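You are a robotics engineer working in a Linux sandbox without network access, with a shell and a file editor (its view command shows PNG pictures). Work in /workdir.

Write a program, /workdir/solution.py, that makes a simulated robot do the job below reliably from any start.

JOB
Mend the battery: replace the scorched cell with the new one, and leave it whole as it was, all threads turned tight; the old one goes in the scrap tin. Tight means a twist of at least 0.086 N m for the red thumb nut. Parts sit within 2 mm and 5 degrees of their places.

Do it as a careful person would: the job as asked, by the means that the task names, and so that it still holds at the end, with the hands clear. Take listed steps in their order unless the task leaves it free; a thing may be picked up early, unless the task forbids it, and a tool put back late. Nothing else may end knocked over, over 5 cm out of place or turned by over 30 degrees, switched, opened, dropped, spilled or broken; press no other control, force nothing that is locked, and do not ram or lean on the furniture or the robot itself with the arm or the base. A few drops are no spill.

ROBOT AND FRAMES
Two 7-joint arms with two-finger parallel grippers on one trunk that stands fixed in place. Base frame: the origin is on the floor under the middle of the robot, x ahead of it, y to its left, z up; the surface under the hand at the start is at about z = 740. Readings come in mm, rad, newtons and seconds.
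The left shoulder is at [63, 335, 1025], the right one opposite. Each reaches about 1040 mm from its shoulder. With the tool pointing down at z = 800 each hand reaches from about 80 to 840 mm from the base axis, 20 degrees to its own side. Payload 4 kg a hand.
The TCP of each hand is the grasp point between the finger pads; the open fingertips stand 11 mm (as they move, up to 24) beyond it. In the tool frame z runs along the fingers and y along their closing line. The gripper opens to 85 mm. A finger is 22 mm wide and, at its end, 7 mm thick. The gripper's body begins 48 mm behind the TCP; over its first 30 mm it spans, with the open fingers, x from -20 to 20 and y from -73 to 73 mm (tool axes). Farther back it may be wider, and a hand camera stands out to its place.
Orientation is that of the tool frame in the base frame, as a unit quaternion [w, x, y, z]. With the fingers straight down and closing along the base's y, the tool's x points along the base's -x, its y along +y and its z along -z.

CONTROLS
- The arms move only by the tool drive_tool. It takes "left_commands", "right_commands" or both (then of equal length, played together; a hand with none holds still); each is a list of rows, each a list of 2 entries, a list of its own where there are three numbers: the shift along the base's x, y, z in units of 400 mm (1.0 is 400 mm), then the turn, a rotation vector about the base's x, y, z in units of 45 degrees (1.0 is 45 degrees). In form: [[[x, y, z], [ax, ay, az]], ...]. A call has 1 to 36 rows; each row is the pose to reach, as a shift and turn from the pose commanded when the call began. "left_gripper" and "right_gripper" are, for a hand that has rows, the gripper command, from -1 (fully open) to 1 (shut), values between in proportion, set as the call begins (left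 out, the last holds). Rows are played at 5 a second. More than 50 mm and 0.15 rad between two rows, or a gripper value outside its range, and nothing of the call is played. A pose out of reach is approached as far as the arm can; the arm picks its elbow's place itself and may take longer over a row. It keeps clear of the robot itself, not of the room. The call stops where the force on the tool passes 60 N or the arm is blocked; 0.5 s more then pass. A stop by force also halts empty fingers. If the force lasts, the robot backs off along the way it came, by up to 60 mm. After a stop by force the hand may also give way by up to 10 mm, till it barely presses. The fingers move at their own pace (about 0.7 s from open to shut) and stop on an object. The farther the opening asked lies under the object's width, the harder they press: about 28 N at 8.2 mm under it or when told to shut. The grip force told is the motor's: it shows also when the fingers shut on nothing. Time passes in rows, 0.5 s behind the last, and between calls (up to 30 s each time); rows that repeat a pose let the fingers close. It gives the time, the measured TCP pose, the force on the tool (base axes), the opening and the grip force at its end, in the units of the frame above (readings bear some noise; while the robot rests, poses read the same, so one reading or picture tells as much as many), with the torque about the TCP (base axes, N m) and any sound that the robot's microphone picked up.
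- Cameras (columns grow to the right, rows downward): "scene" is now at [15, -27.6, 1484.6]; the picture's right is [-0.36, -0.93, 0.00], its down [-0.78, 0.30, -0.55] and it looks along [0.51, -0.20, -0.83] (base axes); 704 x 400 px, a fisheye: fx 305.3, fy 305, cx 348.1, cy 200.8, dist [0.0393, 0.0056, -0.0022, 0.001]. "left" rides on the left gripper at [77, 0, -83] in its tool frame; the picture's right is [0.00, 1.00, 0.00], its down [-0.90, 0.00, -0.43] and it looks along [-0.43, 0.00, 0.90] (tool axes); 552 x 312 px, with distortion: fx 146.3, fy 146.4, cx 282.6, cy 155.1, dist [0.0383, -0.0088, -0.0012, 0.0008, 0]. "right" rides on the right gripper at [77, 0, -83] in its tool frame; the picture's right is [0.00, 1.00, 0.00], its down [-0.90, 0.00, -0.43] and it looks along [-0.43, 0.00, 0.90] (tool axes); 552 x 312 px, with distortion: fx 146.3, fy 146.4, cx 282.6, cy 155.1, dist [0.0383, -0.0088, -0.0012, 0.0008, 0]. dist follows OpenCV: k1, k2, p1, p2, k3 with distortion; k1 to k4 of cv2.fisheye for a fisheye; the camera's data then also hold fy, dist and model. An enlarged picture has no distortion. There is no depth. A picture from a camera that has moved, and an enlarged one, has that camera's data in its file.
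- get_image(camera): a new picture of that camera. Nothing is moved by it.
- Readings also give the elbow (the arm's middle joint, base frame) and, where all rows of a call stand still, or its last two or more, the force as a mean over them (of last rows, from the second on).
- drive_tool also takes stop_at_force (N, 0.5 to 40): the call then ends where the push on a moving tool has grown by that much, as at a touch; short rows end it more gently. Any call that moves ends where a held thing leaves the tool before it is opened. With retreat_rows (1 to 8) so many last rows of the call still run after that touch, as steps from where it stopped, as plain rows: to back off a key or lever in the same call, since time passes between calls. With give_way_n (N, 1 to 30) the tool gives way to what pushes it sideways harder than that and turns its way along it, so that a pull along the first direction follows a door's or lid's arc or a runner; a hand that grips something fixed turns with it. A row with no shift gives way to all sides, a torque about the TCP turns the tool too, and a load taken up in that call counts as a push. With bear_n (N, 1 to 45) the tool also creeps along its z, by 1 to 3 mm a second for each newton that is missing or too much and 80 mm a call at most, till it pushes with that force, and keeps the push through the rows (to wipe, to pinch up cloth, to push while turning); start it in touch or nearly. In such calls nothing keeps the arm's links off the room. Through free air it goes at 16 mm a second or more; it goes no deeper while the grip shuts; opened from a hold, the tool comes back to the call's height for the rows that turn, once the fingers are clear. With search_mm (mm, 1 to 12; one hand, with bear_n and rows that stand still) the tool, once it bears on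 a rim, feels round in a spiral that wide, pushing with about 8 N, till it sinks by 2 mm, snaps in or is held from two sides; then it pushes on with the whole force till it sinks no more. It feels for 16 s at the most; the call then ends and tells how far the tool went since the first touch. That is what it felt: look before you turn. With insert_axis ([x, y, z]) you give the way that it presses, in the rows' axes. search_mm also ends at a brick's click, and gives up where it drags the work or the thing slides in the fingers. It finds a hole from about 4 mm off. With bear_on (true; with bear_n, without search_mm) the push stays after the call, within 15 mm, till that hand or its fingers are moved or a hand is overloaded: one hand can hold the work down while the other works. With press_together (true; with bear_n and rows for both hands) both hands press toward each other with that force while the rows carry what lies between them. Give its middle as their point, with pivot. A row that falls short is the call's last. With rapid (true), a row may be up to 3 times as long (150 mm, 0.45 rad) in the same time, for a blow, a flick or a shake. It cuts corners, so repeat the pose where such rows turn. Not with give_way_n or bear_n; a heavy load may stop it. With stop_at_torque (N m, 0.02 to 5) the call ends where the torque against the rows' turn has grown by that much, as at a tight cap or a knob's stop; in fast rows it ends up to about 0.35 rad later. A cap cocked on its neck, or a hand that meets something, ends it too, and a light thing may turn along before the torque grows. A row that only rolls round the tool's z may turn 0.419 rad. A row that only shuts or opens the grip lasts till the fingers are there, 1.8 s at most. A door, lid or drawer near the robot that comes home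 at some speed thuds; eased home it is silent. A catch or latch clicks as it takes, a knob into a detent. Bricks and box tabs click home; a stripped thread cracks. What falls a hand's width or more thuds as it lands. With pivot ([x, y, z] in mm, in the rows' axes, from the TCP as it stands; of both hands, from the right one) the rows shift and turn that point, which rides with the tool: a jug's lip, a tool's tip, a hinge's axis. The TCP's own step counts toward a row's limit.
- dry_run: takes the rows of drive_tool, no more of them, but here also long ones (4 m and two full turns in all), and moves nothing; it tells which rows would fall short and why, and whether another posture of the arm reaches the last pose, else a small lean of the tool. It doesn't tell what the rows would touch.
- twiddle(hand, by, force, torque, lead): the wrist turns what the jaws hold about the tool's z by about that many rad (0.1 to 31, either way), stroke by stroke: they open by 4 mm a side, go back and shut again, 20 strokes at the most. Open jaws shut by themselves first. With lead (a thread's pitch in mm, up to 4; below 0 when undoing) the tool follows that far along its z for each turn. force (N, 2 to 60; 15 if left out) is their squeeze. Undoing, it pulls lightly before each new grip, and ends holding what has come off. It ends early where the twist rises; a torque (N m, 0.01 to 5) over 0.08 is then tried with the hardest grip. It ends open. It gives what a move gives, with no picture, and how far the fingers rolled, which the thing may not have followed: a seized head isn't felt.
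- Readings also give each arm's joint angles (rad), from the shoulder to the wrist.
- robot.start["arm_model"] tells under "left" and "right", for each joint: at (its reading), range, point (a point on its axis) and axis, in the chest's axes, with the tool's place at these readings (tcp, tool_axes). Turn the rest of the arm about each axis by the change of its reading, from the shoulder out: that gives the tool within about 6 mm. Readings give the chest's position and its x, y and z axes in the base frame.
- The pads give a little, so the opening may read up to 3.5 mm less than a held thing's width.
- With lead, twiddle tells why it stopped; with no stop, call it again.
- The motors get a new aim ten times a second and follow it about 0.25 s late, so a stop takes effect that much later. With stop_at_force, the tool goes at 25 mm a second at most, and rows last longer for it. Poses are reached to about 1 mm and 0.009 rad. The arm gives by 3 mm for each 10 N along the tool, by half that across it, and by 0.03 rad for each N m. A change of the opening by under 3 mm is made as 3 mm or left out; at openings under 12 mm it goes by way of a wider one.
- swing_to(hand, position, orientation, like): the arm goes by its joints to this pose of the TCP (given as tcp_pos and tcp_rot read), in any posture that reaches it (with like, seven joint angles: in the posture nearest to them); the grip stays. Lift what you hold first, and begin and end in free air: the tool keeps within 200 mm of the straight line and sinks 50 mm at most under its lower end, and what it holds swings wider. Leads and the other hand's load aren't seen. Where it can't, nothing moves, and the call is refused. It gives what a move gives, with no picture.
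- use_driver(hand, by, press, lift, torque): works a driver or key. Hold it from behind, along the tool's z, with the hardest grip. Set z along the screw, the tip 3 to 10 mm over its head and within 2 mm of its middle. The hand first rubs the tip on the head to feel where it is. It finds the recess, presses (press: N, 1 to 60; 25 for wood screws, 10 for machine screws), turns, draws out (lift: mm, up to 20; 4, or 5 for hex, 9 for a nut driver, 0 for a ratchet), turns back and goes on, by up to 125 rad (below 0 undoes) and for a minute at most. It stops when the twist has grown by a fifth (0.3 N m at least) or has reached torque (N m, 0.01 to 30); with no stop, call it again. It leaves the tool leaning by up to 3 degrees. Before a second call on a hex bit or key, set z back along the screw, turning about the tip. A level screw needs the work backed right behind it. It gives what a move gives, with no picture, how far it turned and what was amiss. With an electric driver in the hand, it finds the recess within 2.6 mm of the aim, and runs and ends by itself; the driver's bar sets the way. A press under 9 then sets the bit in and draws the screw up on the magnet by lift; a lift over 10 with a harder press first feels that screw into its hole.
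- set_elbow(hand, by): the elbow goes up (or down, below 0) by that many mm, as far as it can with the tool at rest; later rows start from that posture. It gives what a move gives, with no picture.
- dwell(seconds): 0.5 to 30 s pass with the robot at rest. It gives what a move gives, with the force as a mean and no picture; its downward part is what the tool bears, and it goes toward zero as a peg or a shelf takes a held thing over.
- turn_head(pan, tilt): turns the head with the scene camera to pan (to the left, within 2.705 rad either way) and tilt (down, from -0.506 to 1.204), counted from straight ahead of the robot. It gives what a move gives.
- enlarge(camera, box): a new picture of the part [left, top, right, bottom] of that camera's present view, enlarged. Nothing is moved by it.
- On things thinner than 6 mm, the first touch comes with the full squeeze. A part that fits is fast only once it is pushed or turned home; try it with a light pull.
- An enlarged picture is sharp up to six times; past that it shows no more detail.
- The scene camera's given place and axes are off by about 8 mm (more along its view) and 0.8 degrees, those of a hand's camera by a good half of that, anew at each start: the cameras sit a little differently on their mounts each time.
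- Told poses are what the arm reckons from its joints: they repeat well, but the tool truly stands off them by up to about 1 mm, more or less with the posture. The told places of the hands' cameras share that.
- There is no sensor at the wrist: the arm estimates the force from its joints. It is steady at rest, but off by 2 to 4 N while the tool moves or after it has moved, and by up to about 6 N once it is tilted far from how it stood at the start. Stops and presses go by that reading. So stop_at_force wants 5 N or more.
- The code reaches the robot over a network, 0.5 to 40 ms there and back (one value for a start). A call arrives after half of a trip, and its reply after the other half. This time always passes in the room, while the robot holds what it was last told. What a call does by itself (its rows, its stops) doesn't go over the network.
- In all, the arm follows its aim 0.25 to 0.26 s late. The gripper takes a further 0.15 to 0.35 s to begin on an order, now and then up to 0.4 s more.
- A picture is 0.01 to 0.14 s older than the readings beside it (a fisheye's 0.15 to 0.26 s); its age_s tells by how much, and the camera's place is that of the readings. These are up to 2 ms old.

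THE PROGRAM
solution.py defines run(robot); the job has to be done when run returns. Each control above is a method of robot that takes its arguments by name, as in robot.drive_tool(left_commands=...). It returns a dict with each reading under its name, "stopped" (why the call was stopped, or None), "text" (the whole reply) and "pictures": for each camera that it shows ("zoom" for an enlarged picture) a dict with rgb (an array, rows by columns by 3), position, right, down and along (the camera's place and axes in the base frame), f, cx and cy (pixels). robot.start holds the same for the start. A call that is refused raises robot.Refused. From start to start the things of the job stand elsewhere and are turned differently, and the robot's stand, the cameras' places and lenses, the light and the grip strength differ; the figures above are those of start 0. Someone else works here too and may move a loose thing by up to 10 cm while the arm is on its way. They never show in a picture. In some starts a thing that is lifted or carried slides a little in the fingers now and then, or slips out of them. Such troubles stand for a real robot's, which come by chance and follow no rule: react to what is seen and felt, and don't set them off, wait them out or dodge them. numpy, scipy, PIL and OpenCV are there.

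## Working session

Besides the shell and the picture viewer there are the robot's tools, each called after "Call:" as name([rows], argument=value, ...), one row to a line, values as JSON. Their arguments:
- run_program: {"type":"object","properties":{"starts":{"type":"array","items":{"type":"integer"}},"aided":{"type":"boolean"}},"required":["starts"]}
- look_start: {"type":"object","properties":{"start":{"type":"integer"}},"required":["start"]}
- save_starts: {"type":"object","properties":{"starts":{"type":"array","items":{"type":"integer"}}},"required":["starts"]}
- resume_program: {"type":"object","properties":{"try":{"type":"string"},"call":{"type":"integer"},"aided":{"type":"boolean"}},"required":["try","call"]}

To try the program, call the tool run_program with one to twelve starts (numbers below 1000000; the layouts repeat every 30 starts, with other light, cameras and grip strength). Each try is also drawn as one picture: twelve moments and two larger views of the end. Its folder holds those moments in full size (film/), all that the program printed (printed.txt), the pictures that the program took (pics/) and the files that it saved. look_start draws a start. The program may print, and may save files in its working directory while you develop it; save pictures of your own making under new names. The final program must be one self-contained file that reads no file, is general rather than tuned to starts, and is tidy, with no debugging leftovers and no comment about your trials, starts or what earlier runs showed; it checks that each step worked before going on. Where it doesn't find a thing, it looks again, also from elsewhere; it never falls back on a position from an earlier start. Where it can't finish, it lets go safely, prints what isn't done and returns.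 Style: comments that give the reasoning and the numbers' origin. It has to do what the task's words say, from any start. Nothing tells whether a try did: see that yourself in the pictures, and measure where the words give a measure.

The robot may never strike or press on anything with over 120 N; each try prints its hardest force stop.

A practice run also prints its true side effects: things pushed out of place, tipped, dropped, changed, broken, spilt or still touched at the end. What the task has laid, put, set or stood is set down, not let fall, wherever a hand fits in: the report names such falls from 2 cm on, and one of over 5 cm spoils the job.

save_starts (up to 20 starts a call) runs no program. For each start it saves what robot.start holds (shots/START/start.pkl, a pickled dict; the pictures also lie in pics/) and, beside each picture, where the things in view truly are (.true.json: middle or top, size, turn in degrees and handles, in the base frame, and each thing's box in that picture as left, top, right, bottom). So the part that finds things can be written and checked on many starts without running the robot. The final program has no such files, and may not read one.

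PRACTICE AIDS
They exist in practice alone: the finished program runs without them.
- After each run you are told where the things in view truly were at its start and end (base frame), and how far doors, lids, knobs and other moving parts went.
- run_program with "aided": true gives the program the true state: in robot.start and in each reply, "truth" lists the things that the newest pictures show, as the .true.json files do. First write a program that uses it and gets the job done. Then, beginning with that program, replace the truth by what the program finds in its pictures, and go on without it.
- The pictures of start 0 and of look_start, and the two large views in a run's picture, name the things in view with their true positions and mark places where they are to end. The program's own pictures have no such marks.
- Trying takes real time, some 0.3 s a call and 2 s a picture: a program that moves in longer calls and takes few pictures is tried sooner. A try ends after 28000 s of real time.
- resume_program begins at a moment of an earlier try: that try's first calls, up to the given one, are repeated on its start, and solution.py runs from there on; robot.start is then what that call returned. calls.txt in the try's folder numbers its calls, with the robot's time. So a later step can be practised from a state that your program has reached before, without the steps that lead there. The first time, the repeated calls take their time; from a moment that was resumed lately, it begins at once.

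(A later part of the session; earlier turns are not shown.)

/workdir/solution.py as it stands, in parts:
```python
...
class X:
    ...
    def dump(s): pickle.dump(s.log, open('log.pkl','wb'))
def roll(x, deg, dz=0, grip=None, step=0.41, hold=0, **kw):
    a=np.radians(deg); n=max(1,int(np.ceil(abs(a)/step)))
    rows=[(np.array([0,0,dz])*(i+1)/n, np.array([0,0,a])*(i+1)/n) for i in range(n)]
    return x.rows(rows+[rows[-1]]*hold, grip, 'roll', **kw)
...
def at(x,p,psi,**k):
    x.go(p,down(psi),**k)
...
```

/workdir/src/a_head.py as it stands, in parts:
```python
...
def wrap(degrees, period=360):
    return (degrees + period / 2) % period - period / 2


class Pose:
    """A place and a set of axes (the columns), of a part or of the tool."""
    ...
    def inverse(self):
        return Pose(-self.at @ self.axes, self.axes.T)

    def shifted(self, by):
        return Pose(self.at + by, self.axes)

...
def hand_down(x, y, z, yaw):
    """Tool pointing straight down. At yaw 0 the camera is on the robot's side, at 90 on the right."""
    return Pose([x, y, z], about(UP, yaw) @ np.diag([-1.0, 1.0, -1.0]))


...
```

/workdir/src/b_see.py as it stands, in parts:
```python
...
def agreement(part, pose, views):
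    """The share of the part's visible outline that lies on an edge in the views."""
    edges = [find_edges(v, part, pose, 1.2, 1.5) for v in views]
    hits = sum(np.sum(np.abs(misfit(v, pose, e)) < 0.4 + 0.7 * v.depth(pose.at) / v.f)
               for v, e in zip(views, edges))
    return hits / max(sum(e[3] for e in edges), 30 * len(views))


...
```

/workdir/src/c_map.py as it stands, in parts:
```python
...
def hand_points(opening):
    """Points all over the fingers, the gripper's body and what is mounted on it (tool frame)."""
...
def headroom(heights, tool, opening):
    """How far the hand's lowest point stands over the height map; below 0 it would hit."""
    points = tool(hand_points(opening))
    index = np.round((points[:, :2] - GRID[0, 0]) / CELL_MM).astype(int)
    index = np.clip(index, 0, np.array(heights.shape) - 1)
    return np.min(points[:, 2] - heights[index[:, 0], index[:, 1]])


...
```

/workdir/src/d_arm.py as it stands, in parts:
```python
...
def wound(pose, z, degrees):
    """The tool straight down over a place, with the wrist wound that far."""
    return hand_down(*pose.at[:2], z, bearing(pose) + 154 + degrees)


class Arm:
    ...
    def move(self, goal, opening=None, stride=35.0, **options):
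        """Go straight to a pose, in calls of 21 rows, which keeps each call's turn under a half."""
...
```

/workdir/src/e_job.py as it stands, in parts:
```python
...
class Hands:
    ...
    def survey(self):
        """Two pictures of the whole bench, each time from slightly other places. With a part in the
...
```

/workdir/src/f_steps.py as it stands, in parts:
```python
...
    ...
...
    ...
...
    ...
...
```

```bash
                pose = views[0].red_end_first(pose)
            if quality > 0.45 and apart(pose, guess) < 12:
                self.close_views = views
                return pose
            if quality < 0.25:
                return None
            guess = pose
        return None

    def find(self, part):
        """Look at a part where it was; if it is not there, search the bench. The closed case is
        found by its lid."""
        seen, lift = (LID, RIM_Z - BOARD_Z) if part is CASE and LID in self.fitted else (part, 0)
        before = self.things.get(part)
        guesses = [before.raised(lift)] if before else self.bench.search(seen, BOARD_Z - part.foot + lift, self.things)
        for attempt in range(4):
            for guess in guesses:
                if before and part not in CELLS and abs(wrap(guess.yaw - before.yaw)) > 90:
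                    guess = guess * HALF_TURN           # keep it the same way round
                pose = self.inspect(seen, guess)
                if pose:
                    self.things[part] = pose.raised(-lift)
                    return self.things[part]
            if attempt < 3:
                self.survey()
                guesses = self.bench.search(seen, BOARD_Z - part.foot + lift, {} if attempt else self.others(part))
        raise Trouble(f"the {part.name} was not found")

    def check_grasp(self):
        """See how the held part lies in the fingers, as it may have slid."""
        guess = self.right.pose * self.grasp
        slack = (3, 1, 1, 0, 0, 0) if self.held in NUTS else GRIPPED
        pose, quality = fit(self.held, guess, [self.eye.look(guess(self.held.points), 8)], slack, 6)
        if quality < 0.4:
            raise Trouble(f"the {self.held.name} does not lie in the fingers as it should")
        self.grasp = self.right.pose.inverse() * pose

    # ------------------------------------------------ picking up and putting down

    def grip(self, part, pose, width):
        self.right.fingers(0)
        if abs(self.right.opening - width) > 3:
            self.right.fingers(width + 8)
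            raise Trouble(f"the fingers did not close on the {part.name}")
        self.right.holds = width
        self.held, self.grasp = part, self.right.pose.inverse() * pose
        self.grasp.at[1] = 0.0          # the fingers centre it

    def reach_down(self, tool, opening):
        self.travel(tool, opening)
        if not (self.right.feel(tool.raised(10), stride=10) and self.right.feel(tool)):
            if self.right.pose.at[2] > tool.at[2] + 3:
                raise Trouble("something is in the fingers' way")

    def pick(self, part, pose, tool=None, width=None):
        tool, width = tool or part.hand(pose), width or part.width
        self.reach_down(tool, width + (8.5 if part in CELLS else 13))
        self.grip(part, pose, width)
        self.things.pop(part, None)
        self.fitted.discard(part)
        self.astray.discard(part)
        self.right.move(self.right.pose.raised(24), stride=2.5)     # slowly off studs and out of clips
        self.rise()

    def lower(self, goal, approach, guard=9.0):
        """Bring the held part down on a pose, till it bears; gives how much too high it then is.
        The last steps above `approach` are each aimed anew, which takes up the joints' play."""
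        tool = goal * self.grasp.inverse()
        self.travel(tool)
        for height, stride in ((approach + 6, 10), (approach + 3, 2), (approach, 2)):
            if not self.right.feel(tool.raised(height), stride):
                break
        else:
            self.right.feel(tool.raised(-9), guard=guard)
        return self.right.pose.at[2] - tool.at[2]

    def let_go(self):
        self.right.fingers(self.right.opening + 8.5)
        self.held = self.grasp = None

    def parking(self, part, grasp=None):
        """A free place for a part, where the hand can put it down and take it again. Room is kept
        for the lid and the bar while they are still to come off."""
        things, case = self.others(part), self.things[CASE]
        for other in [p for p in (LID, BAR) if p in self.fitted and p is not part and part in NUTS + [LID]] + [part]:
            heights = self.bench.heights(things)

            def worth(spot):
                score, pose = spot
                tools = [other.hand(pose)] + ([pose * grasp.inverse()] if grasp and other is part else [])
                return (score - sum(0.01 * abs(wind(tool) + 50) + 50 * (abs(wind(tool)) > 140)
                                    - 5 * min(headroom(heights, tool, other.width + 13), 0) for tool in tools))

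            things[other] = max(self.bench.free_spots(other, things, case), key=worth)[1]
        return things[part]

    def put_down(self, place):
        part = self.held
        for _ in range(3):
            if abs(self.lower(place, approach=6)) < 6:
                self.things[part] = self.right.pose * self.grasp
                self.things[part] = Pose.flat(*self.things[part].at[:2], place.at[2], self.things[part].yaw)
                self.let_go()
                self.rise()
                return
            self.survey()           # something has come to lie there
            place = self.parking(part, self.grasp)
        raise Trouble(f"there is no room for the {part.name}")

    def pick_cell(self, part, skip):
        """Pick up a loose cell by the grip that has most room: from the sides, at its middle if
        possible, or else by its ends. `skip` passes over grips that have failed."""
        pose = self.find(part)
        heights = self.bench.heights(self.others(part), pose(part.points))
        rgb, seen = from_above(self.close_views[:1], PEG_Z)
        pegs = seen & colours(rgb)["grey"] & (outside_by(GRID, self.bench.board, BOARD.size - 8) == 0)
        pegs &= outside_by(GRID, pose, part.size) > 0
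        heights[pegs] = np.maximum(heights[pegs], PEG_Z)
        grips = []
        for turn, shift in [(turn, shift) for turn in (0, 180) for shift in (0, -6, 6, -14, 14, -22, 22)] + [(90, 0), (-90, 0)]:
            width = part.size[0] + 1 if abs(turn) == 90 else part.width
            tool = part.hand(pose * Pose.flat(shift, 0, tip_reach(width) - tip_reach(part.width), turn))
            # Up to 3 higher, the fingertips still reach 2 below the cell's axis.
            lack = max(0.5 - min(headroom(heights, tool, opening) for opening in (width, width + 10)), 0)
            cost = min(lack, 3) + 10 * np.log1p(max(lack - 3, 0)) + 2 * (turn != 0) + 2 * (abs(shift) > 6)
            cost += 0.02 * abs(shift) + 20 * (abs(wind(tool)) > 160)
            grips.append((cost, len(grips), tool.raised(min(lack, 3)), width))
        self.pick(part, pose, *sorted(grips)[skip % 5][2:])

    def pick_up(self, part, skip=0):
        """Take a part from wherever it lies."""
        if part in CELLS:
            return self.pick_cell(part, skip)
        pose = self.find(part)
        if part in NUTS:
            pose = Pose.flat(*pose.at, self.clear_hand(part.hand(pose), part.width + 13, self.others(part)).yaw - 180)
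        self.pick(part, pose)
E
cat > src/f_steps.py <<'E'

# ---------------------------------------------------------------- the job

THREAD = 2200       # degrees from a tight nut to a free one: 4.9 of thread at a pitch of 0.8


class Job(Hands):
    """The steps of the repair. Each can be run again after a Trouble and goes on from what is."""

    def __init__(self, robot):
        super().__init__(robot)
        self.slot = None            # pose of the scorched cell in the case
        self.bracing = None         # the left hand's way back, while it holds the case

    def seat(self, part):
        """Where a part belongs in the battery."""
        case = self.things[CASE]
        if part in CELLS:
            return case * self.slot
        if part in NUTS:
            return case * Pose.flat(STUDS[NUTS.index(part)], 0, LID_TOP_Z - BOARD_Z, 0)
        return case.raised((RIM_Z if part is LID else BAR_Z) - BOARD_Z)

    def begin(self, attempt):
        """Find the closed case, and learn from it how the camera truly sits on the hand."""
        self.left.go(LEFT_REST)
        self.right.go(hand_down(450, -450, 1020, self.right.pose.yaw))
        self.survey()
        for guess in self.bench.search(LID, RIM_Z, {})[:1 + attempt]:
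            views = []
            for z, yaw in ((930, 90), (845, 180), (845, 90), (845, 0)):
                self.right.go(hand_down(*guess.at[:2], z, yaw))
                self.mind_elbow()
                views.append(self.look(guess(LID.points), 30))
                if len(views) == 1:
                    guess, quality = fit(LID, guess, views, FLAT, 14)
                    if quality < 0.2:
                        break
            else:
                mount, lid, error = fit_mount(views, guess)
                if error < 0.3 and min(agreement(LID, lid, [view]) for view in views) > 0.4:
                    self.eye.mount = mount
                    self.things[CASE] = lid.raised(BOARD_Z - RIM_Z)
                    return
        raise Trouble("the closed case was not found")

    # ------------------------------------------------ nuts

    def sweep(self, nut):
        """The range of the wrist for a stroke: up to a half turn, in which the camera stays clear."""
        heights = self.bench.heights({})
        clear = {angle for angle in range(-150, 161, 10)
                 if headroom(heights, wound(nut, LID_TOP_Z + NUTS[0].grip, angle), 30) > 0}
        for span in (180, 150, 120, 90, 60, 30):
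            for low in sorted(clear, key=lambda angle: abs(angle + span / 2 + 20)):
                if clear.issuperset(range(low, low + span + 1, 10)):
                    return low, low + span
        raise Trouble("there is no room to turn the nut")

    def centre_on(self, part, nut, angle):
        """Set the open fingers round a nut on its stud. Off its middle they would drag the case."""
        tool = wound(nut, nut.at[2] + part.grip, angle)
        if apart(tool, self.right.pose) > 4 or self.right.pose.at[2] > tool.at[2] + 4:
            self.reach_down(tool, 32)
        elif abs(self.right.turn_to(tool)) > 5:
            self.right.roll(self.right.turn_to(tool))
        nut, quality = fit(part, nut, [self.eye.look(nut(part.points), 8)], ROUND, 4)
        if quality < 0.4:
            raise Trouble(f"the {part.name} is not between the fingers")
        self.right.move(wound(nut, nut.at[2] + part.grip, angle))
        self.things[CASE] = self.things[CASE].shifted((nut.at - self.seat(part).at) * [1, 1, 0])
        return nut

    def turn_nut(self, part, nut, degrees):
        """Turn a nut by strokes of the wrist (above 0 undoes). Ends with the fingers shut on it."""
        low, high = self.sweep(nut)
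        for stroke in range(int(np.ceil(abs(degrees) / (high - low)))):
            if stroke:
                self.right.fingers(32)
            nut = self.centre_on(part, nut, low if degrees > 0 else high)
            self.right.fingers(12)
            if abs(self.right.opening - part.width) > 3:
                raise Trouble(f"the fingers did not close on the {part.name}")
            turn = np.sign(degrees) * (high - low)
            self.right.roll(turn, PITCH * turn / 360)
            nut = Pose.flat(*nut.at[:2], np.clip(nut.at[2] + PITCH * turn / 360, LID_TOP_Z, STUD_Z - 2), 0)
        return nut

    def unscrew(self, part):
        """Turn a nut off its stud and lift it. A nut that still holds would lift the lid along."""
        nut = self.inspect(part, self.seat(part))
        if not nut:
            raise Trouble(f"the {part.name} is not on its stud")
        for degrees in [THREAD + 100] + [360] * 6:
            nut = self.turn_nut(part, nut, degrees)
            self.grip(part, nut, part.width)
            start, around = self.right.pose, nut(box((-45, 45), (-45, 45), (0,)))
            lid, before = fit(LID, self.seat(LID), [self.look(around)], FLAT, 4)
            self.right.move(start.raised(7), stride=1.5)
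            if agreement(LID, lid, [self.look(around)]) > 0.6 * before:
                self.fitted.discard(part)
                return self.rise()
            self.right.feel(start)
            self.let_go()
        raise Trouble(f"the {part.name} does not come off")

    def screw_on(self, part, attempt):
        if part not in self.fitted:
            self.pick_up(part)
            self.find(CASE)
            seat = self.seat(part)
            self.travel(wound(seat, SAFE_Z, self.sweep(seat)[1]))
            self.check_grasp()
            # The lid has play on the studs, so the stud itself is the mark.
            stud = Pose.flat(*seat.at[:2], STUD_Z, 0)
            stud, quality = fit(STUD, stud, [self.look(stud(STUD.points), 8)], ROUND, 3)
            if quality < 0.4:
                raise Trouble("the stud was not seen")
            nut = Pose.flat(*stud.at[:2], STUD_Z - 2, (self.right.pose * self.grasp).yaw)
            if abs(self.lower(nut, approach=4)) > 3.5:
                raise Trouble(f"the {part.name} missed its stud")
            self.right.roll(-90, -0.5)
            self.let_go()
            self.fitted.add(part)
            nut = self.turn_nut(part, nut, 500 - THREAD)
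            self.right.fingers(32)
        else:
            self.find(CASE)
            nut = self.seat(part)
        self.tighten(part, nut)

    def tighten(self, part, nut):
        """Twiddle till the twist holds twice. 0.13 and 0.16 N m are well over the 0.086 asked for,
        and under the 0.2 at which the loose case would turn along."""
        low, high = self.sweep(nut)
        tight = False
        for _ in range(int(THREAD / (high - low)) + 4):
            nut = self.centre_on(part, nut, high)
            self.right.call("twiddle", by=0.3 if tight else float(np.radians(high - low - 5)),
                            lead=PITCH, torque=0.16 if tight else 0.13)
            if "rose to the torque" not in self.right.stopped:
                tight = False
            elif tight:
                return self.rise()
            else:
                tight = True
            nut = Pose.flat(*nut.at[:2], max(nut.at[2] - PITCH / 2, LID_TOP_Z), 0)
        raise Trouble(f"the {part.name} does not get tight")

    # ------------------------------------------------ lid and bar

    def take_off(self, part, attempt):
        """Take a nut, the lid or the bar off the case and park it on the board."""
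        if part not in self.fitted | self.astray:
            return
        self.survey()
        self.find(CASE)
        place = self.parking(part)
        if part in self.astray:
            self.pick_up(part)
        elif part in NUTS:
            self.unscrew(part)
        else:
            self.pick(part, self.seat(part))
        self.put_down(place)

    def put_on(self, part, attempt):
        """Lower the bar or the lid over the studs; only with both in their holes does it get down."""
        if part in self.fitted:
            return
        self.pick_up(part)
        for miss in ((0, 0), (0, 0), (1, 0), (-1, 0), (0, 1), (0, -1)):
            self.find(CASE)
            seat = self.seat(part)
            self.travel(part.hand(seat))
            self.check_grasp()
            if abs(self.lower(seat * Pose.flat(*miss, 0, 0), approach=STUD_Z + 3 - seat.at[2])) < 3:
                self.let_go()
                self.fitted.add(part)
                return self.rise()
        raise Trouble(f"the {part.name} does not go over the studs")

    # ------------------------------------------------ cells

    def find_slot(self):
        """The scorched cell is the one that is not blue; the new one has to lie the same way round."""
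        case, view = self.find(CASE), self.close_views[0]
        slots = [Pose.flat(along, 0, CELL_Z - BOARD_Z, 90) for along in SLOTS]
        blue = [colours(view.along_top(case * slot, -18, 18))["blue"].mean() for slot in slots]
        if np.sum(np.array(blue) > 0.4) != len(SLOTS) - 1:
            raise Trouble("it is not plain which cell is scorched")
        self.slot = case.inverse() * view.red_end_first(case * slots[np.argmin(blue)])

    def brace(self):
        """The clips hold a cell harder than the case weighs, so the left hand bears on both rims,
        near the case's left end. It leans far out, to leave the room above to the right hand."""
        case = self.things[CASE]
        heights = self.bench.heights({})
        tip = case([min(-50, self.slot.at[0] - 32), 0, RIM_Z - BOARD_Z])
        holds = []
        for skew in (15, 0, -15):
            for lean in (55, 45):
                opening = 2 * (40.5 / np.cos(np.radians(skew)) - 3.7)       # finger middles over the rims
                axes = hand_down(0, 0, 0, case.yaw + 180 + skew).axes @ about([0, 1, 0], lean)
                tool = Pose(tip + axes @ [11, 0, -tip_reach(opening)], axes)
                # The left arm reaches best from 115 degrees.
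                cost = abs(case.yaw + 180 + skew - 115) + 2 * (55 - lean) - 10 * min(headroom(heights, tool, opening) - 5, 0)
                holds.append((cost, len(holds), tool, opening))
        tool, opening = min(holds)[2:]
        self.bracing = tool.shifted(40 * UP - 60 * tool.axes[:, 2])
        self.left.call("swing_to", position=self.bracing.at.tolist(), like=[0.76, 0.82, -0.19, 1.68, 1.04, -0.38, -0.57],
                       orientation=np.roll(Rotation.from_matrix(tool.axes).as_quat(), 1).tolist())
        self.left.go(tool.raised(12), opening)
        if self.left.feel(tool.raised(-8)) or abs(self.left.pose.at[2] - tool.at[2]) > 5:
            raise Trouble("the left hand did not find the case's rim")
        self.left.move(self.left.pose.raised(-4))       # the arm gives, and so bears on with about 8 N

    def unbrace(self):
        if self.bracing:
            self.left.move(self.left.pose.raised(20))
            self.left.move(self.bracing.raised(30))
            self.left.call("swing_to", position=LEFT_REST.at.tolist(), like=self.rest_joints,
                           orientation=np.roll(Rotation.from_matrix(LEFT_REST.axes).as_quat(), 1).tolist())
            self.bracing = None

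    def scrap_old_cell(self, attempt):
        self.find(TIN)
        if OLD_CELL in self.fitted:
            self.find_slot()
            self.travel(Pose([*self.seat(OLD_CELL).at[:2], SAFE_Z + 25], self.cell_hand().axes), 27)
            self.rest_joints = self.left.joints
            self.brace()
            self.pick(OLD_CELL, self.seat(OLD_CELL), self.cell_hand())
            self.unbrace()
        else:
            self.pick_up(OLD_CELL, attempt - 1)
        self.check_grasp()
        tin = self.find(TIN)
        heights = self.bench.heights({})
        place = max((tin * Pose.flat(0, 0, 4 - OLD_CELL.foot, turn) for turn in (0, 180)),      # its floor is 4 up
                    key=lambda pose: 10 * min(headroom(heights, pose * self.grasp.inverse(), 27), 0)
                    - abs(wind(pose * self.grasp.inverse())) / 100)
        if abs(self.lower(place, approach=8)) > 6:
            raise Trouble("the scorched cell did not get to the tin's floor")
        self.let_go()
        self.rise()

    def cell_hand(self):
        """The tool at the slot, the way round that suits the wrist."""
        return min((OLD_CELL.hand(self.seat(OLD_CELL) * turn) for turn in (Pose.flat(0, 0, 0, 0), HALF_TURN)),
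                   key=lambda tool: abs(wind(tool)))

    def fit_new_cell(self, attempt):
        if NEW_CELL not in self.fitted:
            self.survey()
            self.pick_up(NEW_CELL, attempt)
            if abs(self.grasp.axes[0, 0]) < 0.9 or abs(self.grasp.at[0]) > 8 \
                    or abs(wind(self.seat(NEW_CELL) * self.grasp.inverse())) > 150:
                self.put_down(self.parking(NEW_CELL, self.grasp))       # this grip would not do in the case
                self.pick_up(NEW_CELL)
            self.travel(self.seat(NEW_CELL) * self.grasp.inverse())
            self.find(CASE)
            self.check_grasp()
            if abs(self.lower(self.seat(NEW_CELL), approach=22, guard=22)) > 5:     # the clips snap at 10 N
                raise Trouble("the new cell does not go into its clips")
            self.let_go()
            self.fitted.add(NEW_CELL)
        # Press it home at both clips with the shut fingertips, which also tells its height.
        self.rise()
        for along in (-14, 14):
            tool = self.cell_hand().shifted(along * self.seat(NEW_CELL).axes[:, 0])
            tool.at[2] = CELL_Z + NEW_CELL.top + tip_reach(0)
            self.right.go(tool.raised(16), 0)
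            if self.right.feel(tool.raised(-9), guard=20) or abs(self.right.pose.at[2] - tool.at[2]) > 2.5:
                raise Trouble("the new cell does not sit in its clips")
            self.right.go(tool.raised(16))

    # ------------------------------------------------ when a step goes wrong, and the end

    def free_hands(self):
        """Set down what is held, or note where it fell, and take both hands off the work."""
        if self.held and not self.right.holds:
            pose = self.right.pose * self.grasp
            self.things[self.held] = Pose.flat(*pose.at[:2], self.bench.ground(pose) - self.held.foot, pose.yaw)
            self.astray.add(self.held)
            self.held = self.grasp = None
        if self.held in self.fitted:
            self.let_go()
        if not self.held and self.right.pose.at[2] < SAFE_Z - 3:
            self.right.fingers(max(self.right.opening, 27))
        self.rise()
        self.unbrace()
        if self.held:
            self.put_down(self.parking(self.held, self.grasp))

    def finish(self, attempt):
        self.travel(hand_down(*self.bench.board.at[:2], 1020, 90), 85)


def run(robot):
    job = Job(robot)
    steps = [("find the battery", job.begin)]
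    steps += [(f"take off the {part.name}", partial(job.take_off, part)) for part in (*NUTS, LID, BAR)]
    steps += [("put the scorched cell in the tin", job.scrap_old_cell), ("fit the new cell", job.fit_new_cell)]
    steps += [(f"put on the {part.name}", partial(job.put_on, part)) for part in (BAR, LID)]
    steps += [(f"screw on the {part.name}", partial(job.screw_on, part)) for part in NUTS]
    steps += [("take the hands clear", job.finish)]
    for number, (name, step) in enumerate(steps):
        for attempt in range(ATTEMPTS + 1):
            try:
                if attempt:
                    job.free_hands()
                if attempt < ATTEMPTS:
                    step(attempt)
                    break
            except (Trouble, robot.Refused) as trouble:
                print(f"{name}: {trouble}")
        else:
            print("Not done:", "; ".join(name for name, _ in steps[number:]))
            return
    print("The battery is mended.")
E
sed -i 's/^import cv2$/from functools import partial\n\nimport cv2/; s/^PITCH = 0.8 .*/&\nATTEMPTS = 5                    # at each step/' src/a_head.py; sed -n 1,40p src/a_head.py
```

```text
"""Mend the battery: open the case, swap the scorched cell for the new one, close it tight.

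The right hand does the work and its camera does all the seeing; the left hand holds the case
down while the old cell is pulled out. Lengths are in mm, angles in degrees unless said otherwise.
"""
from functools import partial

import cv2
import numpy as np
from scipy.optimize import least_squares
from scipy.spatial.transform import Rotation

# Heights in the base frame, from the bench and the sizes of the parts.
TABLE_Z = 740.0
BOARD_Z = 750.0                 # the green kit board is 10 thick
PEG_Z = BOARD_Z + 6             # the wooden pegs on it
FEEDER_Z = TABLE_Z + 76         # the dark label feeder left of the board
CELL_Z = BOARD_Z + 15           # axis of a cell in its slot
BAR_Z = BOARD_Z + 25            # underside of the clamp bar on its posts
RIM_Z = BOARD_Z + 33            # rim of the case, underside of the lid
LID_TOP_Z = RIM_Z + 4
STUD_Z = BOARD_Z + 44           # tips of the two threaded studs
SAFE_Z = FEEDER_Z + 40          # TCP height at which fingers and any held part pass over everything

STUDS = (-62.0, 62.0)           # along the case, from its middle
SLOTS = (-36.0, 0.0, 36.0)
PITCH = 0.8                     # M5 thread
ATTEMPTS = 5                    # at each step
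UP = np.array([0.0, 0.0, 1.0])


class Trouble(Exception):
    """A step did not work and could not be put right."""


# ---------------------------------------------------------------- geometry

def turned(vector):
    """Rotation matrix of a rotation vector in rad."""
    return Rotation.from_rotvec(vector).as_matrix()
```

```bash
cd /workdir; python3 - <<'E'
s=open('src/f_steps.py').read()
a=s.index('def run(robot):')
s=s[:a].rstrip('\n')+'''

    def steps(self):
        return ([("find the battery", self.begin)]
                + [(f"take off the {part.name}", partial(self.take_off, part)) for part in (*NUTS, LID, BAR)]
                + [("put the scorched cell in the tin", self.scrap_old_cell), ("fit the new cell", self.fit_new_cell)]
                + [(f"put on the {part.name}", partial(self.put_on, part)) for part in (BAR, LID)]
                + [(f"screw on the {part.name}", partial(self.screw_on, part)) for part in NUTS]
                + [("take the hands clear", self.finish)])


def run(robot):
    job = Job(robot)
    steps = job.steps()
    for number, (name, step) in enumerate(steps):
        for attempt in range(ATTEMPTS + 1):
            try:
                if attempt:
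                    job.free_hands()
                if attempt < ATTEMPTS:
                    step(attempt)
                    break
            except (Trouble, robot.Refused) as trouble:
                print(f"{name}: {trouble}")
        else:
            print("Not done:", "; ".join(name for name, _ in steps[number:]))
            return
    print("The battery is mended.")
'''
open('src/f_steps.py','w').write(s)
E
cat > dev/wrap.py <<'E'

# ================================================================ development logging only
import pickle as _pk, time as _time, traceback as _tb
np.set_printoptions(precision=1, suppress=True, linewidth=200)
_LOG = open('log.txt', 'w', buffering=1)
def _log(*a): print(*a, file=_LOG)
_S = dict(n=RESUME['call'] if RESUME else 0, truth={}, fits=[], t=0, seen={})
_ALL = {p.name: p for p in (BOARD, CASE, STUD, TIN, LID, BAR, *NUTS, *CELLS)}
_TRUE = {'case': 'battery case', 'lid': 'battery case lid', 'clamp bar': 'white clamp bar', 'scrap tin': 'scrap tin', 'new cell': 'cell',
         'scorched cell': 'scorched cell', 'left nut': 'red thumb nut', 'right nut': 'red thumb nut', 'board': 'green kit board'}
def _P(p): return '%.1f %.1f %.1f y%.1f t%.1f' % (*p.at, p.yaw, p.tilt)
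class _Proxy:
    def __init__(s, r): s._r = r; s.start = r.start; s.Refused = r.Refused
    def __getattr__(s, name):
        def call(**kw):
            _S['n'] += 1
            try: r = getattr(s._r, name)(**kw)
            except s.Refused as e:
                _log('%4d' % _S['n'], name, 'REFUSED', e); raise
            if r.get('truth'):
                _S['truth'] = [t for t in r['truth'] if 'centre' in t and t['name'] in _TRUE.values()]
                _log('     T', '; '.join('%s %d %d %d y%d t%d' % (t['name'].split()[-1] if t['name'] != 'scorched cell' else 'old', *t['centre'], t['yaw'], t['tilt']) for t in _S['truth'] if 'board' not in t['name']))
            if 'right_tcp_pos' in r:
                h = kw.get('hand') or ('left' if 'left_commands' in kw else 'right')
                p = Pose(r[h + '_tcp_pos'], Rotation.from_quat(np.roll(r[h + '_tcp_rot'], -1)).as_matrix())
                extra = [l[:110] for l in r['text'].split('\n') if not l.startswith(('left_', 'right_', 'chest', 'head', 'time', 'right joints', 'left joints', 'stopped'))]
                _S['t'] = r['time']
                _log('%4d' % _S['n'], '%.0fs' % r['time'], h[0], name[:5], _P(p), 'w%.1f' % r[h + '_grip_width'], 'F', np.array(r[h + '_wrist_force']), 'j7 %.0f' % np.degrees(r[h + '_joint angles'][6]),
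                     'ey %.0f' % r[h + '_elbow'][1], 'g%s' % kw['stop_at_force'] if 'stop_at_force' in kw else '', ('STOP ' + r['stopped'].replace('the force on the tool changed by as much as was asked', 'force')[:100]) if r['stopped'] else '', extra or '')
            return r
        return call
_look0 = Eye.look
def _look(self, *a, **k):
    v = _look0(self, *a, **k); v.call = _S['n']; v.mount0 = self.mount; return v
Eye.look = _look
_fit0 = fit
def fit(part, guess, views, slack, span):
    pose, q = _fit0(part, guess, views, slack, span)
    d = guess.inverse() * pose
    _log('     fit', part.name, [v.call for v in views], _P(pose), 'd', d.at, 'q%.2f' % q)
    _S['fits'].append(dict(part=part.name, guess=(guess.at, guess.axes), pose=(pose.at, pose.axes), q=q, slack=slack, span=span,
                           views=[(v.call, v.tool.at, v.tool.axes, v.opening, v.mount0, v.hiding) for v in views]))
    return pose, q
_fm0 = fit_mount
def fit_mount(views, lid):
    m, l, e = _fm0(views, lid); _log('     mount', m[:3], np.degrees(m[3:]), _P(l), 'err %.2f' % e, ['%.2f' % agreement(LID, l, [v]) for v in views]); return m, l, e
def _trace(cls, name):
    f = getattr(cls, name)
    def g(self, *a, **k):
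        _log('  >', name, *[x.name if isinstance(x, Part) else _P(x) if isinstance(x, Pose) else x for x in a])
        try: r = f(self, *a, **k)
        except Trouble as e:
            if not hasattr(e, 'told'): e.told = 1; _log('!!!! TROUBLE', _S['n'], name, e)
            raise
        if r is not None: _log('  <', name, _P(r) if isinstance(r, Pose) else r)
        if name == 'check_grasp': _log('     grasp', self.grasp.at, np.degrees(Rotation.from_matrix(self.grasp.axes @ np.diag([1, -1, -1.])).as_rotvec()))
        return r
    setattr(cls, name, g)
for _n in 'survey find check_grasp pick lower parking put_down'.split(): _trace(Hands, _n)
for _n in 'sweep turn_nut unscrew tighten find_slot brace unbrace free_hands'.split(): _trace(Job, _n)
_steps0 = Job.steps
def _steps(self):
    out = []
    for i, (name, step) in enumerate(_steps0(self)):
        def g(attempt, i=i, name=name, step=step):
            _log('====', i, name, 'attempt', attempt, 'call', _S['n'], 't', _S['t'])
            if not attempt:
                L = lambda p: (p.at.tolist(), p.axes.tolist())
                _pk.dump(dict(step=i, call=_S['n'], things={p.name: L(q) for p, q in self.things.items()}, fitted=[p.name for p in self.fitted],
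                              slot=self.slot and L(self.slot), mount=self.eye.mount.tolist()), open('state%d.pkl' % i, 'wb'))
            try: step(attempt)
            except Trouble as e:
                if not hasattr(e, 'told'): _log('!!!! TROUBLE', _S['n'], name, e)
                raise
            finally: _pk.dump(_S['fits'], open('fits.pkl', 'wb'))
        out.append((name, g))
    if RESUME:
        self.things = {_ALL[n]: Pose(*q) for n, q in RESUME['things'].items()}; self.fitted = {_ALL[n] for n in RESUME['fitted']}
        self.slot = RESUME['slot'] and Pose(*RESUME['slot']); self.eye.mount = np.array(RESUME['mount']); self.survey()
        out = out[RESUME['step']:]
    return out[:UNTIL]
Job.steps = _steps
_run0 = run
def run(robot):
    try: _run0(_Proxy(robot))
    except Exception:
        _log(_tb.format_exc()); raise
E
cat > dev/build.py <<'E'
import sys, glob, pickle
# build.py [clean | dev [until] | resume RUN STEP [count]]
src=''.join(open(f).read().rstrip('\n')+'\n\n' for f in sorted(glob.glob('/workdir/src/*.py'))).rstrip('\n')+'\n'
mode=sys.argv[1]
if mode!='clean':
    res,until=None,99
    if mode=='dev' and len(sys.argv)>2: until=int(sys.argv[2])
    if mode=='resume':
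        res=pickle.load(open(f'/workdir/runs/{sys.argv[2]}/state{sys.argv[3]}.pkl','rb')); print('call',res['call'])
        if len(sys.argv)>4: until=int(sys.argv[4])
    src+=f'\nRESUME={res!r}\nUNTIL={until}\n'+open('/workdir/dev/wrap.py').read()
open('/workdir/solution.py','w').write(src); compile(src,'s','exec')
E
python3 dev/build.py dev; python3 -c "import pyflakes" ; python3 -c "
import time;exec(open('solution.py').read().split('RESUME=')[0]);t=time.time();H=np.zeros(GRID.shape[:2]);[headroom(H,hand_down(400,-400,800,0),30) for i in range(20)];print((time.time()-t)/20, len(hand_points(30)))"; nproc
```

```text
0.0006886959075927734 5472
2
Traceback (most recent call last):
  File "<string>", line 1, in <module>
    import pyflakes
ModuleNotFoundError: No module named 'pyflakes'
```

```bash
cd /workdir; python3 dev/build.py dev 2
```

```text
(no output)
```

Call:
run_program(starts=[2], aided=true)

```text
start 2: the program ran to its end; ended at 199 s after 116 calls; force stops 0; side effects: none; picture: runs/018_start2/film.png
truly, at the start (base frame, mm): battery case middle [418.0, -406.0, 772.0], turned -102.0 degrees; battery case lid middle [418.0, -406.0, 797.0], turned -102.0 degrees; cell middle [573.0, -406.0, 759.0], turned -19.0 degrees; red thumb nut middle [431.0, -345.0, 793.0], turned -102.0 degrees; red thumb nut middle [405.0, -466.0, 793.0], turned -102.0 degrees; scrap tin top [411.0, -618.0, 754.0], turned -74.0 degrees; scrap tin middle [411.0, -618.0, 761.0], turned -74.0 degrees; green kit board middle [439.0, -479.0, 748.0], turned -91.0 degrees; label middle [475.0, -190.0, 816.0], turned -90.0 degrees; mailer right lid wing middle [550.0, -50.0, 741.0], turned to 0.0 degrees (shut 90.0, open 0.0); label feeder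 middle [536.0, -190.0, 777.0], turned -90.0 degrees; mailer right back ear middle [462.0, -60.0, 741.0], turned to 0.0 degrees (shut 90.0, open 0.0); mailer lid middle [549.0, 50.0, 741.0], turned to -0.0 degrees (shut 90.0, open 0.0); mailer back wall middle [463.0, 50.0, 741.0], turned to -0.0 degrees (shut 90.0, open 0.0); mailer tuck flap middle [632.0, 50.0, 741.0], turned to -0.0 degrees (shut 90.0, open 0.0); mailer leaflet middle [786.0, 50.0, 873.0], turned -90.0 degrees
truly, at the end (base frame, mm): battery case middle [424.0, -399.0, 772.0], turned -100.0 degrees; battery case lid middle [424.0, -399.0, 797.0], turned -100.0 degrees; cell middle [575.0, -407.0, 759.0], turned -19.0 degrees; red thumb nut middle [399.0, -518.0, 756.0], turned -12.0 degrees; red thumb nut middle [413.0, -460.0, 793.0], turned -100.0 degrees; scrap tin top [411.0, -618.0, 754.0], turned -74.0 degrees; green kit board middle [439.0, -479.0, 748.0], turned -91.0 degrees; scrap tin middle [411.0, -618.0, 761.0], turned -74.0 degrees; mailer middle [375.0, 50.0, 741.0], turned -90.0 degrees; microcontroller middle [375.0, -212.0, 748.0], turned -4.0 degrees; mailer left outer wall middle [375.0, 170.0, 741.0], turned to -0.0 degrees (shut 90.0, open 0.0); mailer front wall middle [287.0, 50.0, 741.0], turned to 0.0 degrees (shut 90.0, open 0.0); mailer back wall middle [463.0, 50.0, 741.0], turned to -0.0 degrees (shut 90.0, open 0.0); mailer left front ear middle [288.0, 160.0, 741.0], turned to -0.0 degrees (shut 90.0, open 0.0); mailer left wall top middle [375.0, 205.0, 741.0], turned to 0.0 degrees (shut 90.0, open 0.0); mailer left back ear middle [462.0, 160.0, 741.0], turned to 0.0 degrees (shut 90.0, open 0.0)
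truly, parts that move: mailer right lid wing turns from 90 (shut) to 0 (open) degrees: 0 at the start, 0 to 0 on the way, 0 at the end; mailer right back ear turns from 90 (shut) to 0 (open) degrees: 0 at the start, 0 to 0 on the way, 0 at the end; mailer lid turns from 90 (shut) to 0 (open) degrees: -0 at the start, -0 to -0 on the way, -0 at the end; mailer back wall turns from 90 (shut) to 0 (open) degrees: -0 at the start, -0 to -0 on the way, -0 at the end; mailer tuck flap turns from 90 (shut) to 0 (open) degrees: -0 at the start, -0 to -0 on the way, -0 at the end; mailer left outer wall turns from 90 (shut) to 0 (open) degrees: -0 at the start, -0 to -0 on the way, -0 at the end; mailer front wall turns from 90 (shut) to 0 (open) degrees: 0 at the start, 0 to 0 on the way, 0 at the end; mailer left front ear turns from 90 (shut) to 0 (open) degrees: -0 at the start, -0 to -0 on the way, -0 at the end
The battery is mended.
```

```bash
cd /workdir; cut -c1-170 runs/018_start2/log.txt | grep -v "^     T" | awk 'NR<=62 || NR>=112'; tail -3 runs/018_start2/calls.txt | cut -c1-200; ls runs/018_start2/pics | tail -3
```

```text
==== 0 find the battery attempt 0 call 1 t 0
   2 2s l drive 374.5 100.2 1059.4 y-0.1 t0.2 w85.2 F [-0.8 -0.9  1.4] j7 144 ey 286   
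   3 4s r drive 449.8 -449.3 1019.6 y-0.1 t0.1 w85.2 F [ 0.  -2.1  1.1] j7 -155 ey -326   
  > survey
   4 7s r drive 470.4 -350.6 1020.5 y90.2 t0.4 w85.2 F [-0.2 -0.1  2.1] j7 -84 ey -326   
   6 8s r drive 469.6 -490.2 1019.9 y89.7 t0.4 w85.2 F [-1.   0.2  1.8] j7 -63 ey -362   
     fit board [5, 7] 439.9 -479.8 750.0 y-1.0 t0.0 d [ 0.6 -0.5  0. ] q0.83
   8 11s r drive 421.3 -405.6 929.4 y90.2 t0.3 w85.2 F [0.6 0.1 0.6] j7 -73 ey -340   
     fit lid [9] 419.7 -405.9 783.0 y-102.5 t0.0 d [ 0.5 -2.3  0. ] q0.82
  10 14s r drive 420.5 -405.9 845.2 y179.9 t0.2 w85.2 F [ 2.3  0.1 -0.1] j7 5 ey -397   
  12 17s r drive 419.4 -406.5 845.2 y90.2 t0.1 w85.2 F [ 0.6 -0.2  1.4] j7 -67 ey -337   
  14 20s r drive 420.3 -405.5 845.2 y0.1 t0.3 w85.2 F [1.4 1.2 0.5] j7 -140 ey -274   
     mount [0.  2.8 0.8] [ 0.2 -0.  -0. ] 417.8 -405.8 783.0 y-102.5 t0.0 err 0.09 ['0.80', '0.95', '0.82', '0.84']
==== 1 take off the left nut attempt 0 call 15 t 20.1
  > survey
  16 21s r drive 419.9 -405.7 856.2 y0.2 t0.2 w85.2 F [ 1.7 -2.1  1.8] j7 -141 ey -274   
  17 24s r drive 400.2 -379.7 1020.1 y89.8 t0.4 w85.2 F [ 0.  -0.1  1.3] j7 -77 ey -320   
  19 26s r drive 399.5 -520.1 1019.7 y89.8 t0.3 w85.2 F [-0.1  0.6 -0.8] j7 -52 ey -339   
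     fit board [18, 20] 439.4 -480.4 750.0 y-1.0 t0.0 d [ 0.8 -1.5  0. ] q0.66
  > find case
  21 28s r drive 417.7 -405.5 856.1 y77.8 t0.2 w85.2 F [-1.2  0.7  3.5] j7 -70 ey -305   
     fit lid [22] 417.8 -405.5 783.0 y-102.5 t0.0 d [-0.2 -0.   0. ] q0.78
  < find 417.8 -405.5 750.0 y-102.5 t0.0
  > parking left nut
  < parking 398.0 -518.0 750.0 y-102.5 t0.0
  > unscrew left nut
  23 31s r drive 431.1 -345.2 856.0 y77.1 t0.4 w40.4 F [ 1.4 -2.4  1.3] j7 -81 ey -274   
     fit left nut [24] 430.7 -345.0 787.0 y-102.5 t0.0 d [ 0.1 -0.4  0. ] q0.63
  > turn_nut left nut 430.7 -345.0 787.0 y-102.5 t0.0 2300
  > sweep 430.7 -345.0 787.0 y-102.5 t0.0
  < sweep (-110, 70)
  25 33s r drive 431.0 -344.8 855.7 y42.7 t0.4 w32.4 F [ 1.8 -1.1  0.3] j7 -109 ey -247   
  26 35s r drive 430.8 -345.0 822.5 y42.3 t0.1 w32.4 F [-0.5 -0.3  2.3] j7 -105 ey -249 g9.0  
  27 37s r drive 430.5 -344.8 813.2 y42.3 t0.1 w32.4 F [-0.4 -1.3  0.4] j7 -104 ey -249 g9.0  
     fit left nut [28] 431.0 -344.9 787.0 y-102.5 t0.0 d [-0.2  0.2  0. ] q0.71
  29 38s r drive 431.0 -345.4 812.5 y42.7 t0.3 w32.4 F [ 1.3 -0.5  2. ] j7 -104 ey -250   
  30 39s r drive 431.3 -345.4 812.7 y42.7 t0.3 w22.0 F [ 0.8 -1.   1.8] j7 -104 ey -250   
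  31 43s r drive 431.4 -345.7 813.0 y-137.3 t0.4 w22.0 F [0.4 0.3 0.5] j7 30 ey -386   
  32 44s r drive 431.5 -345.1 813.2 y-137.3 t0.4 w32.0 F [-0.3  0.1 -0.2] j7 30 ey -386   
  33 48s r drive 430.8 -345.0 813.2 y42.5 t0.1 w32.0 F [ 0.  -1.9  1.7] j7 -103 ey -245   
     fit left nut [34] 432.1 -345.1 787.4 y-0.0 t0.0 d [ 1.1 -0.2  0. ] q0.66
  35 49s r drive 432.0 -345.4 813.2 y42.5 t0.0 w32.0 F [-0.9 -1.3  0.7] j7 -103 ey -245   
  36 50s r drive 431.7 -345.2 813.2 y42.5 t0.1 w22.0 F [-1.3 -1.1  1. ] j7 -103 ey -245   
  37 54s r drive 431.9 -345.4 813.5 y-137.3 t0.2 w22.0 F [-0.9 -1.2  2.7] j7 31 ey -383   
  38 56s r drive 431.9 -345.4 813.5 y-137.3 t0.2 w32.0 F [-0.8 -1.2  2.5] j7 31 ey -383   
  39 60s r drive 432.8 -345.7 814.0 y42.1 t0.2 w32.0 F [-0.6  0.5  0.5] j7 -103 ey -243   
     fit left nut [40] 432.6 -345.0 787.8 y-0.0 t0.0 d [0.4 0.1 0. ] q0.68
  41 60s r drive 431.7 -344.2 812.8 y42.6 t0.3 w32.0 F [0.9 1.  0.7] j7 -103 ey -241   
  42 62s r drive 432.1 -344.6 812.9 y42.6 t0.4 w22.0 F [ 1.8 -0.7  1.2] j7 -103 ey -241   
  43 66s r drive 431.6 -344.5 813.1 y-137.4 t0.3 w21.6 F [ 0.  -1.2  2. ] j7 32 ey -382   
  44 67s r drive 431.6 -344.5 813.1 y-137.4 t0.3 w31.6 F [ 0.8 -1.4  1.5] j7 32 ey -382   
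  45 71s r drive 432.6 -344.2 813.4 y42.2 t0.2 w31.6 F [-1.1 -0.1  0.6] j7 -103 ey -244   
     fit left nut [46] 432.9 -343.9 788.2 y-0.0 t0.0 d [0.4 1.1 0. ] q0.71
  47 72s r drive 432.8 -344.2 814.8 y42.8 t0.5 w31.6 F [-0.5  0.   1.5] j7 -104 ey -242   
  48 73s r drive 432.9 -344.3 814.9 y42.8 t0.5 w22.0 F [-0.8 -0.1  1.7] j7 -104 ey -242   
  49 77s r drive 432.5 -344.6 815.2 y-137.0 t0.2 w22.0 F [1.6 1.  0.9] j7 32 ey -384   
  50 78s r drive 432.5 -344.6 815.2 y-137.0 t0.2 w32.0 F [1.4 0.7 0.7] j7 32 ey -384   
  51 82s r drive 432.8 -344.2 814.7 y42.7 t0.1 w32.0 F [-1.  -0.6  1.3] j7 -103 ey -241   
     fit left nut [52] 432.7 -344.1 788.6 y-0.0 t0.0 d [-0.2 -0.2  0. ] q0.61
  53 83s r drive 432.7 -344.2 814.8 y42.8 t0.1 w32.0 F [-1.  -0.6  1.3] j7 -103 ey -241   
  54 85s r drive 432.9 -344.3 815.0 y42.3 t0.1 w21.6 F [-0.5 -0.6  2.2] j7 -103 ey -241   
  55 89s r drive 432.2 -344.3 815.0 y-137.5 t0.4 w21.6 F [ 0.3 -2.4  1.2] j7 32 ey -381   
 104 181s r drive 433.7 -338.4 818.8 y-136.2 t0.1 w21.2 F [-1.8 -3.6  1.6] j7 32 ey -378   
     fit lid [105] 422.9 -399.2 783.0 y-100.2 t0.0 d [0.6 2.4 0. ] q1.00
 106 183s r drive 434.1 -337.5 825.5 y-136.4 t0.2 w21.2 F [-0.1 -0.7  1.1] j7 33 ey -378   
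 108 184s r drive 433.7 -337.5 856.6 y-136.5 t0.2 w21.2 F [-1.1 -0.7  2.3] j7 34 ey -377   
  > put_down 398.0 -518.0 750.0 y-102.5 t0.0
  > lower 398.0 -518.0 750.0 y-102.5 t0.0
 109 187s r drive 398.2 -518.1 855.4 y121.7 t0.0 w21.2 F [-0.1  2.9  1.6] j7 -21 ey -398   
 110 191s r drive 396.8 -516.8 788.7 y121.3 t0.1 w21.2 F [ 0.3 -0.7  1.1] j7 -18 ey -423 g9.0  
 111 192s r drive 397.8 -517.1 785.5 y121.2 t0.0 w21.2 F [ 0.  -0.2  0.6] j7 -18 ey -424 g9.0  
 112 193s r drive 397.9 -516.9 783.5 y121.2 t0.0 w21.2 F [-1.  -2.2  1.3] j7 -18 ey -425 g9.0  
 113 195s r drive 397.8 -516.9 776.0 y121.2 t0.0 w21.2 F [ 0.  -0.3  3. ] j7 -18 ey -428 g9.0 STOP stopped in row 7 (right hand): force; the commanded pose now lies on th
 114 196s r drive 397.8 -517.0 776.0 y121.3 t0.1 w21.2 F [-2.   0.7  1.6] j7 -18 ey -429 g9.0 STOP stopped in row 4 (right hand): force; the commanded pose now lies on th
  < lower -0.7993083035439668
 115 197s r drive 397.8 -517.0 776.0 y121.3 t0.5 w29.6 F [-1.8  0.3  1.1] j7 -18 ey -428   
 116 199s r drive 397.9 -517.0 856.3 y121.3 t0.3 w29.6 F [-0.5 -0.5  1.3] j7 -21 ey -396   
114 196.1 s drive_tool
115 197.4 s drive_tool
116 198.7 s drive_tool
130_zoom.png
132_zoom.json
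132_zoom.png
```

```bash
cd /workdir; python3 - <<'E'
s=open('src/f_steps.py').read()
s=s.replace('''    def centre_on(self, part, nut, angle):
        """Set the open fingers round a nut on its stud. Off its middle they would drag the case."""
''','''    def centre_on(self, part, nut, angle, home):
        """Set the open fingers round a nut on its stud. Off its middle they drag the loose case a
        little with each stroke, so they are set a trifle toward where it stood at first (`home`)."""
''')
s=s.replace('''        self.right.move(wound(nut, nut.at[2] + part.grip, angle))
''','''        self.right.move(wound(nut.shifted(np.clip(0.1 * (home.at - nut.at), -0.5, 0.5)), nut.at[2] + part.grip, angle))
''')
s=s.replace('''        low, high = self.sweep(nut)
        for stroke in''','''        (low, high), home = self.sweep(nut), nut
        for stroke in''').replace("low if degrees > 0 else high)","low if degrees > 0 else high, home)")
s=s.replace('''        low, high = self.sweep(nut)
        tight = False''','''        (low, high), home = self.sweep(nut), nut
        tight = False''').replace("self.centre_on(part, nut, high)","self.centre_on(part, nut, high, home)")
open('src/f_steps.py','w').write(s)
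s=open('dev/wrap.py').read()
s=s.replace('''        if name == 'check_grasp':''','''        if name == 'lower': _log('     off', (self.right.pose * self.grasp).at - a[0].at)
        if name == 'check_grasp':''')
open('dev/wrap.py','w').write(s)
E
python3 dev/build.py dev
```

```text
(no output)
```

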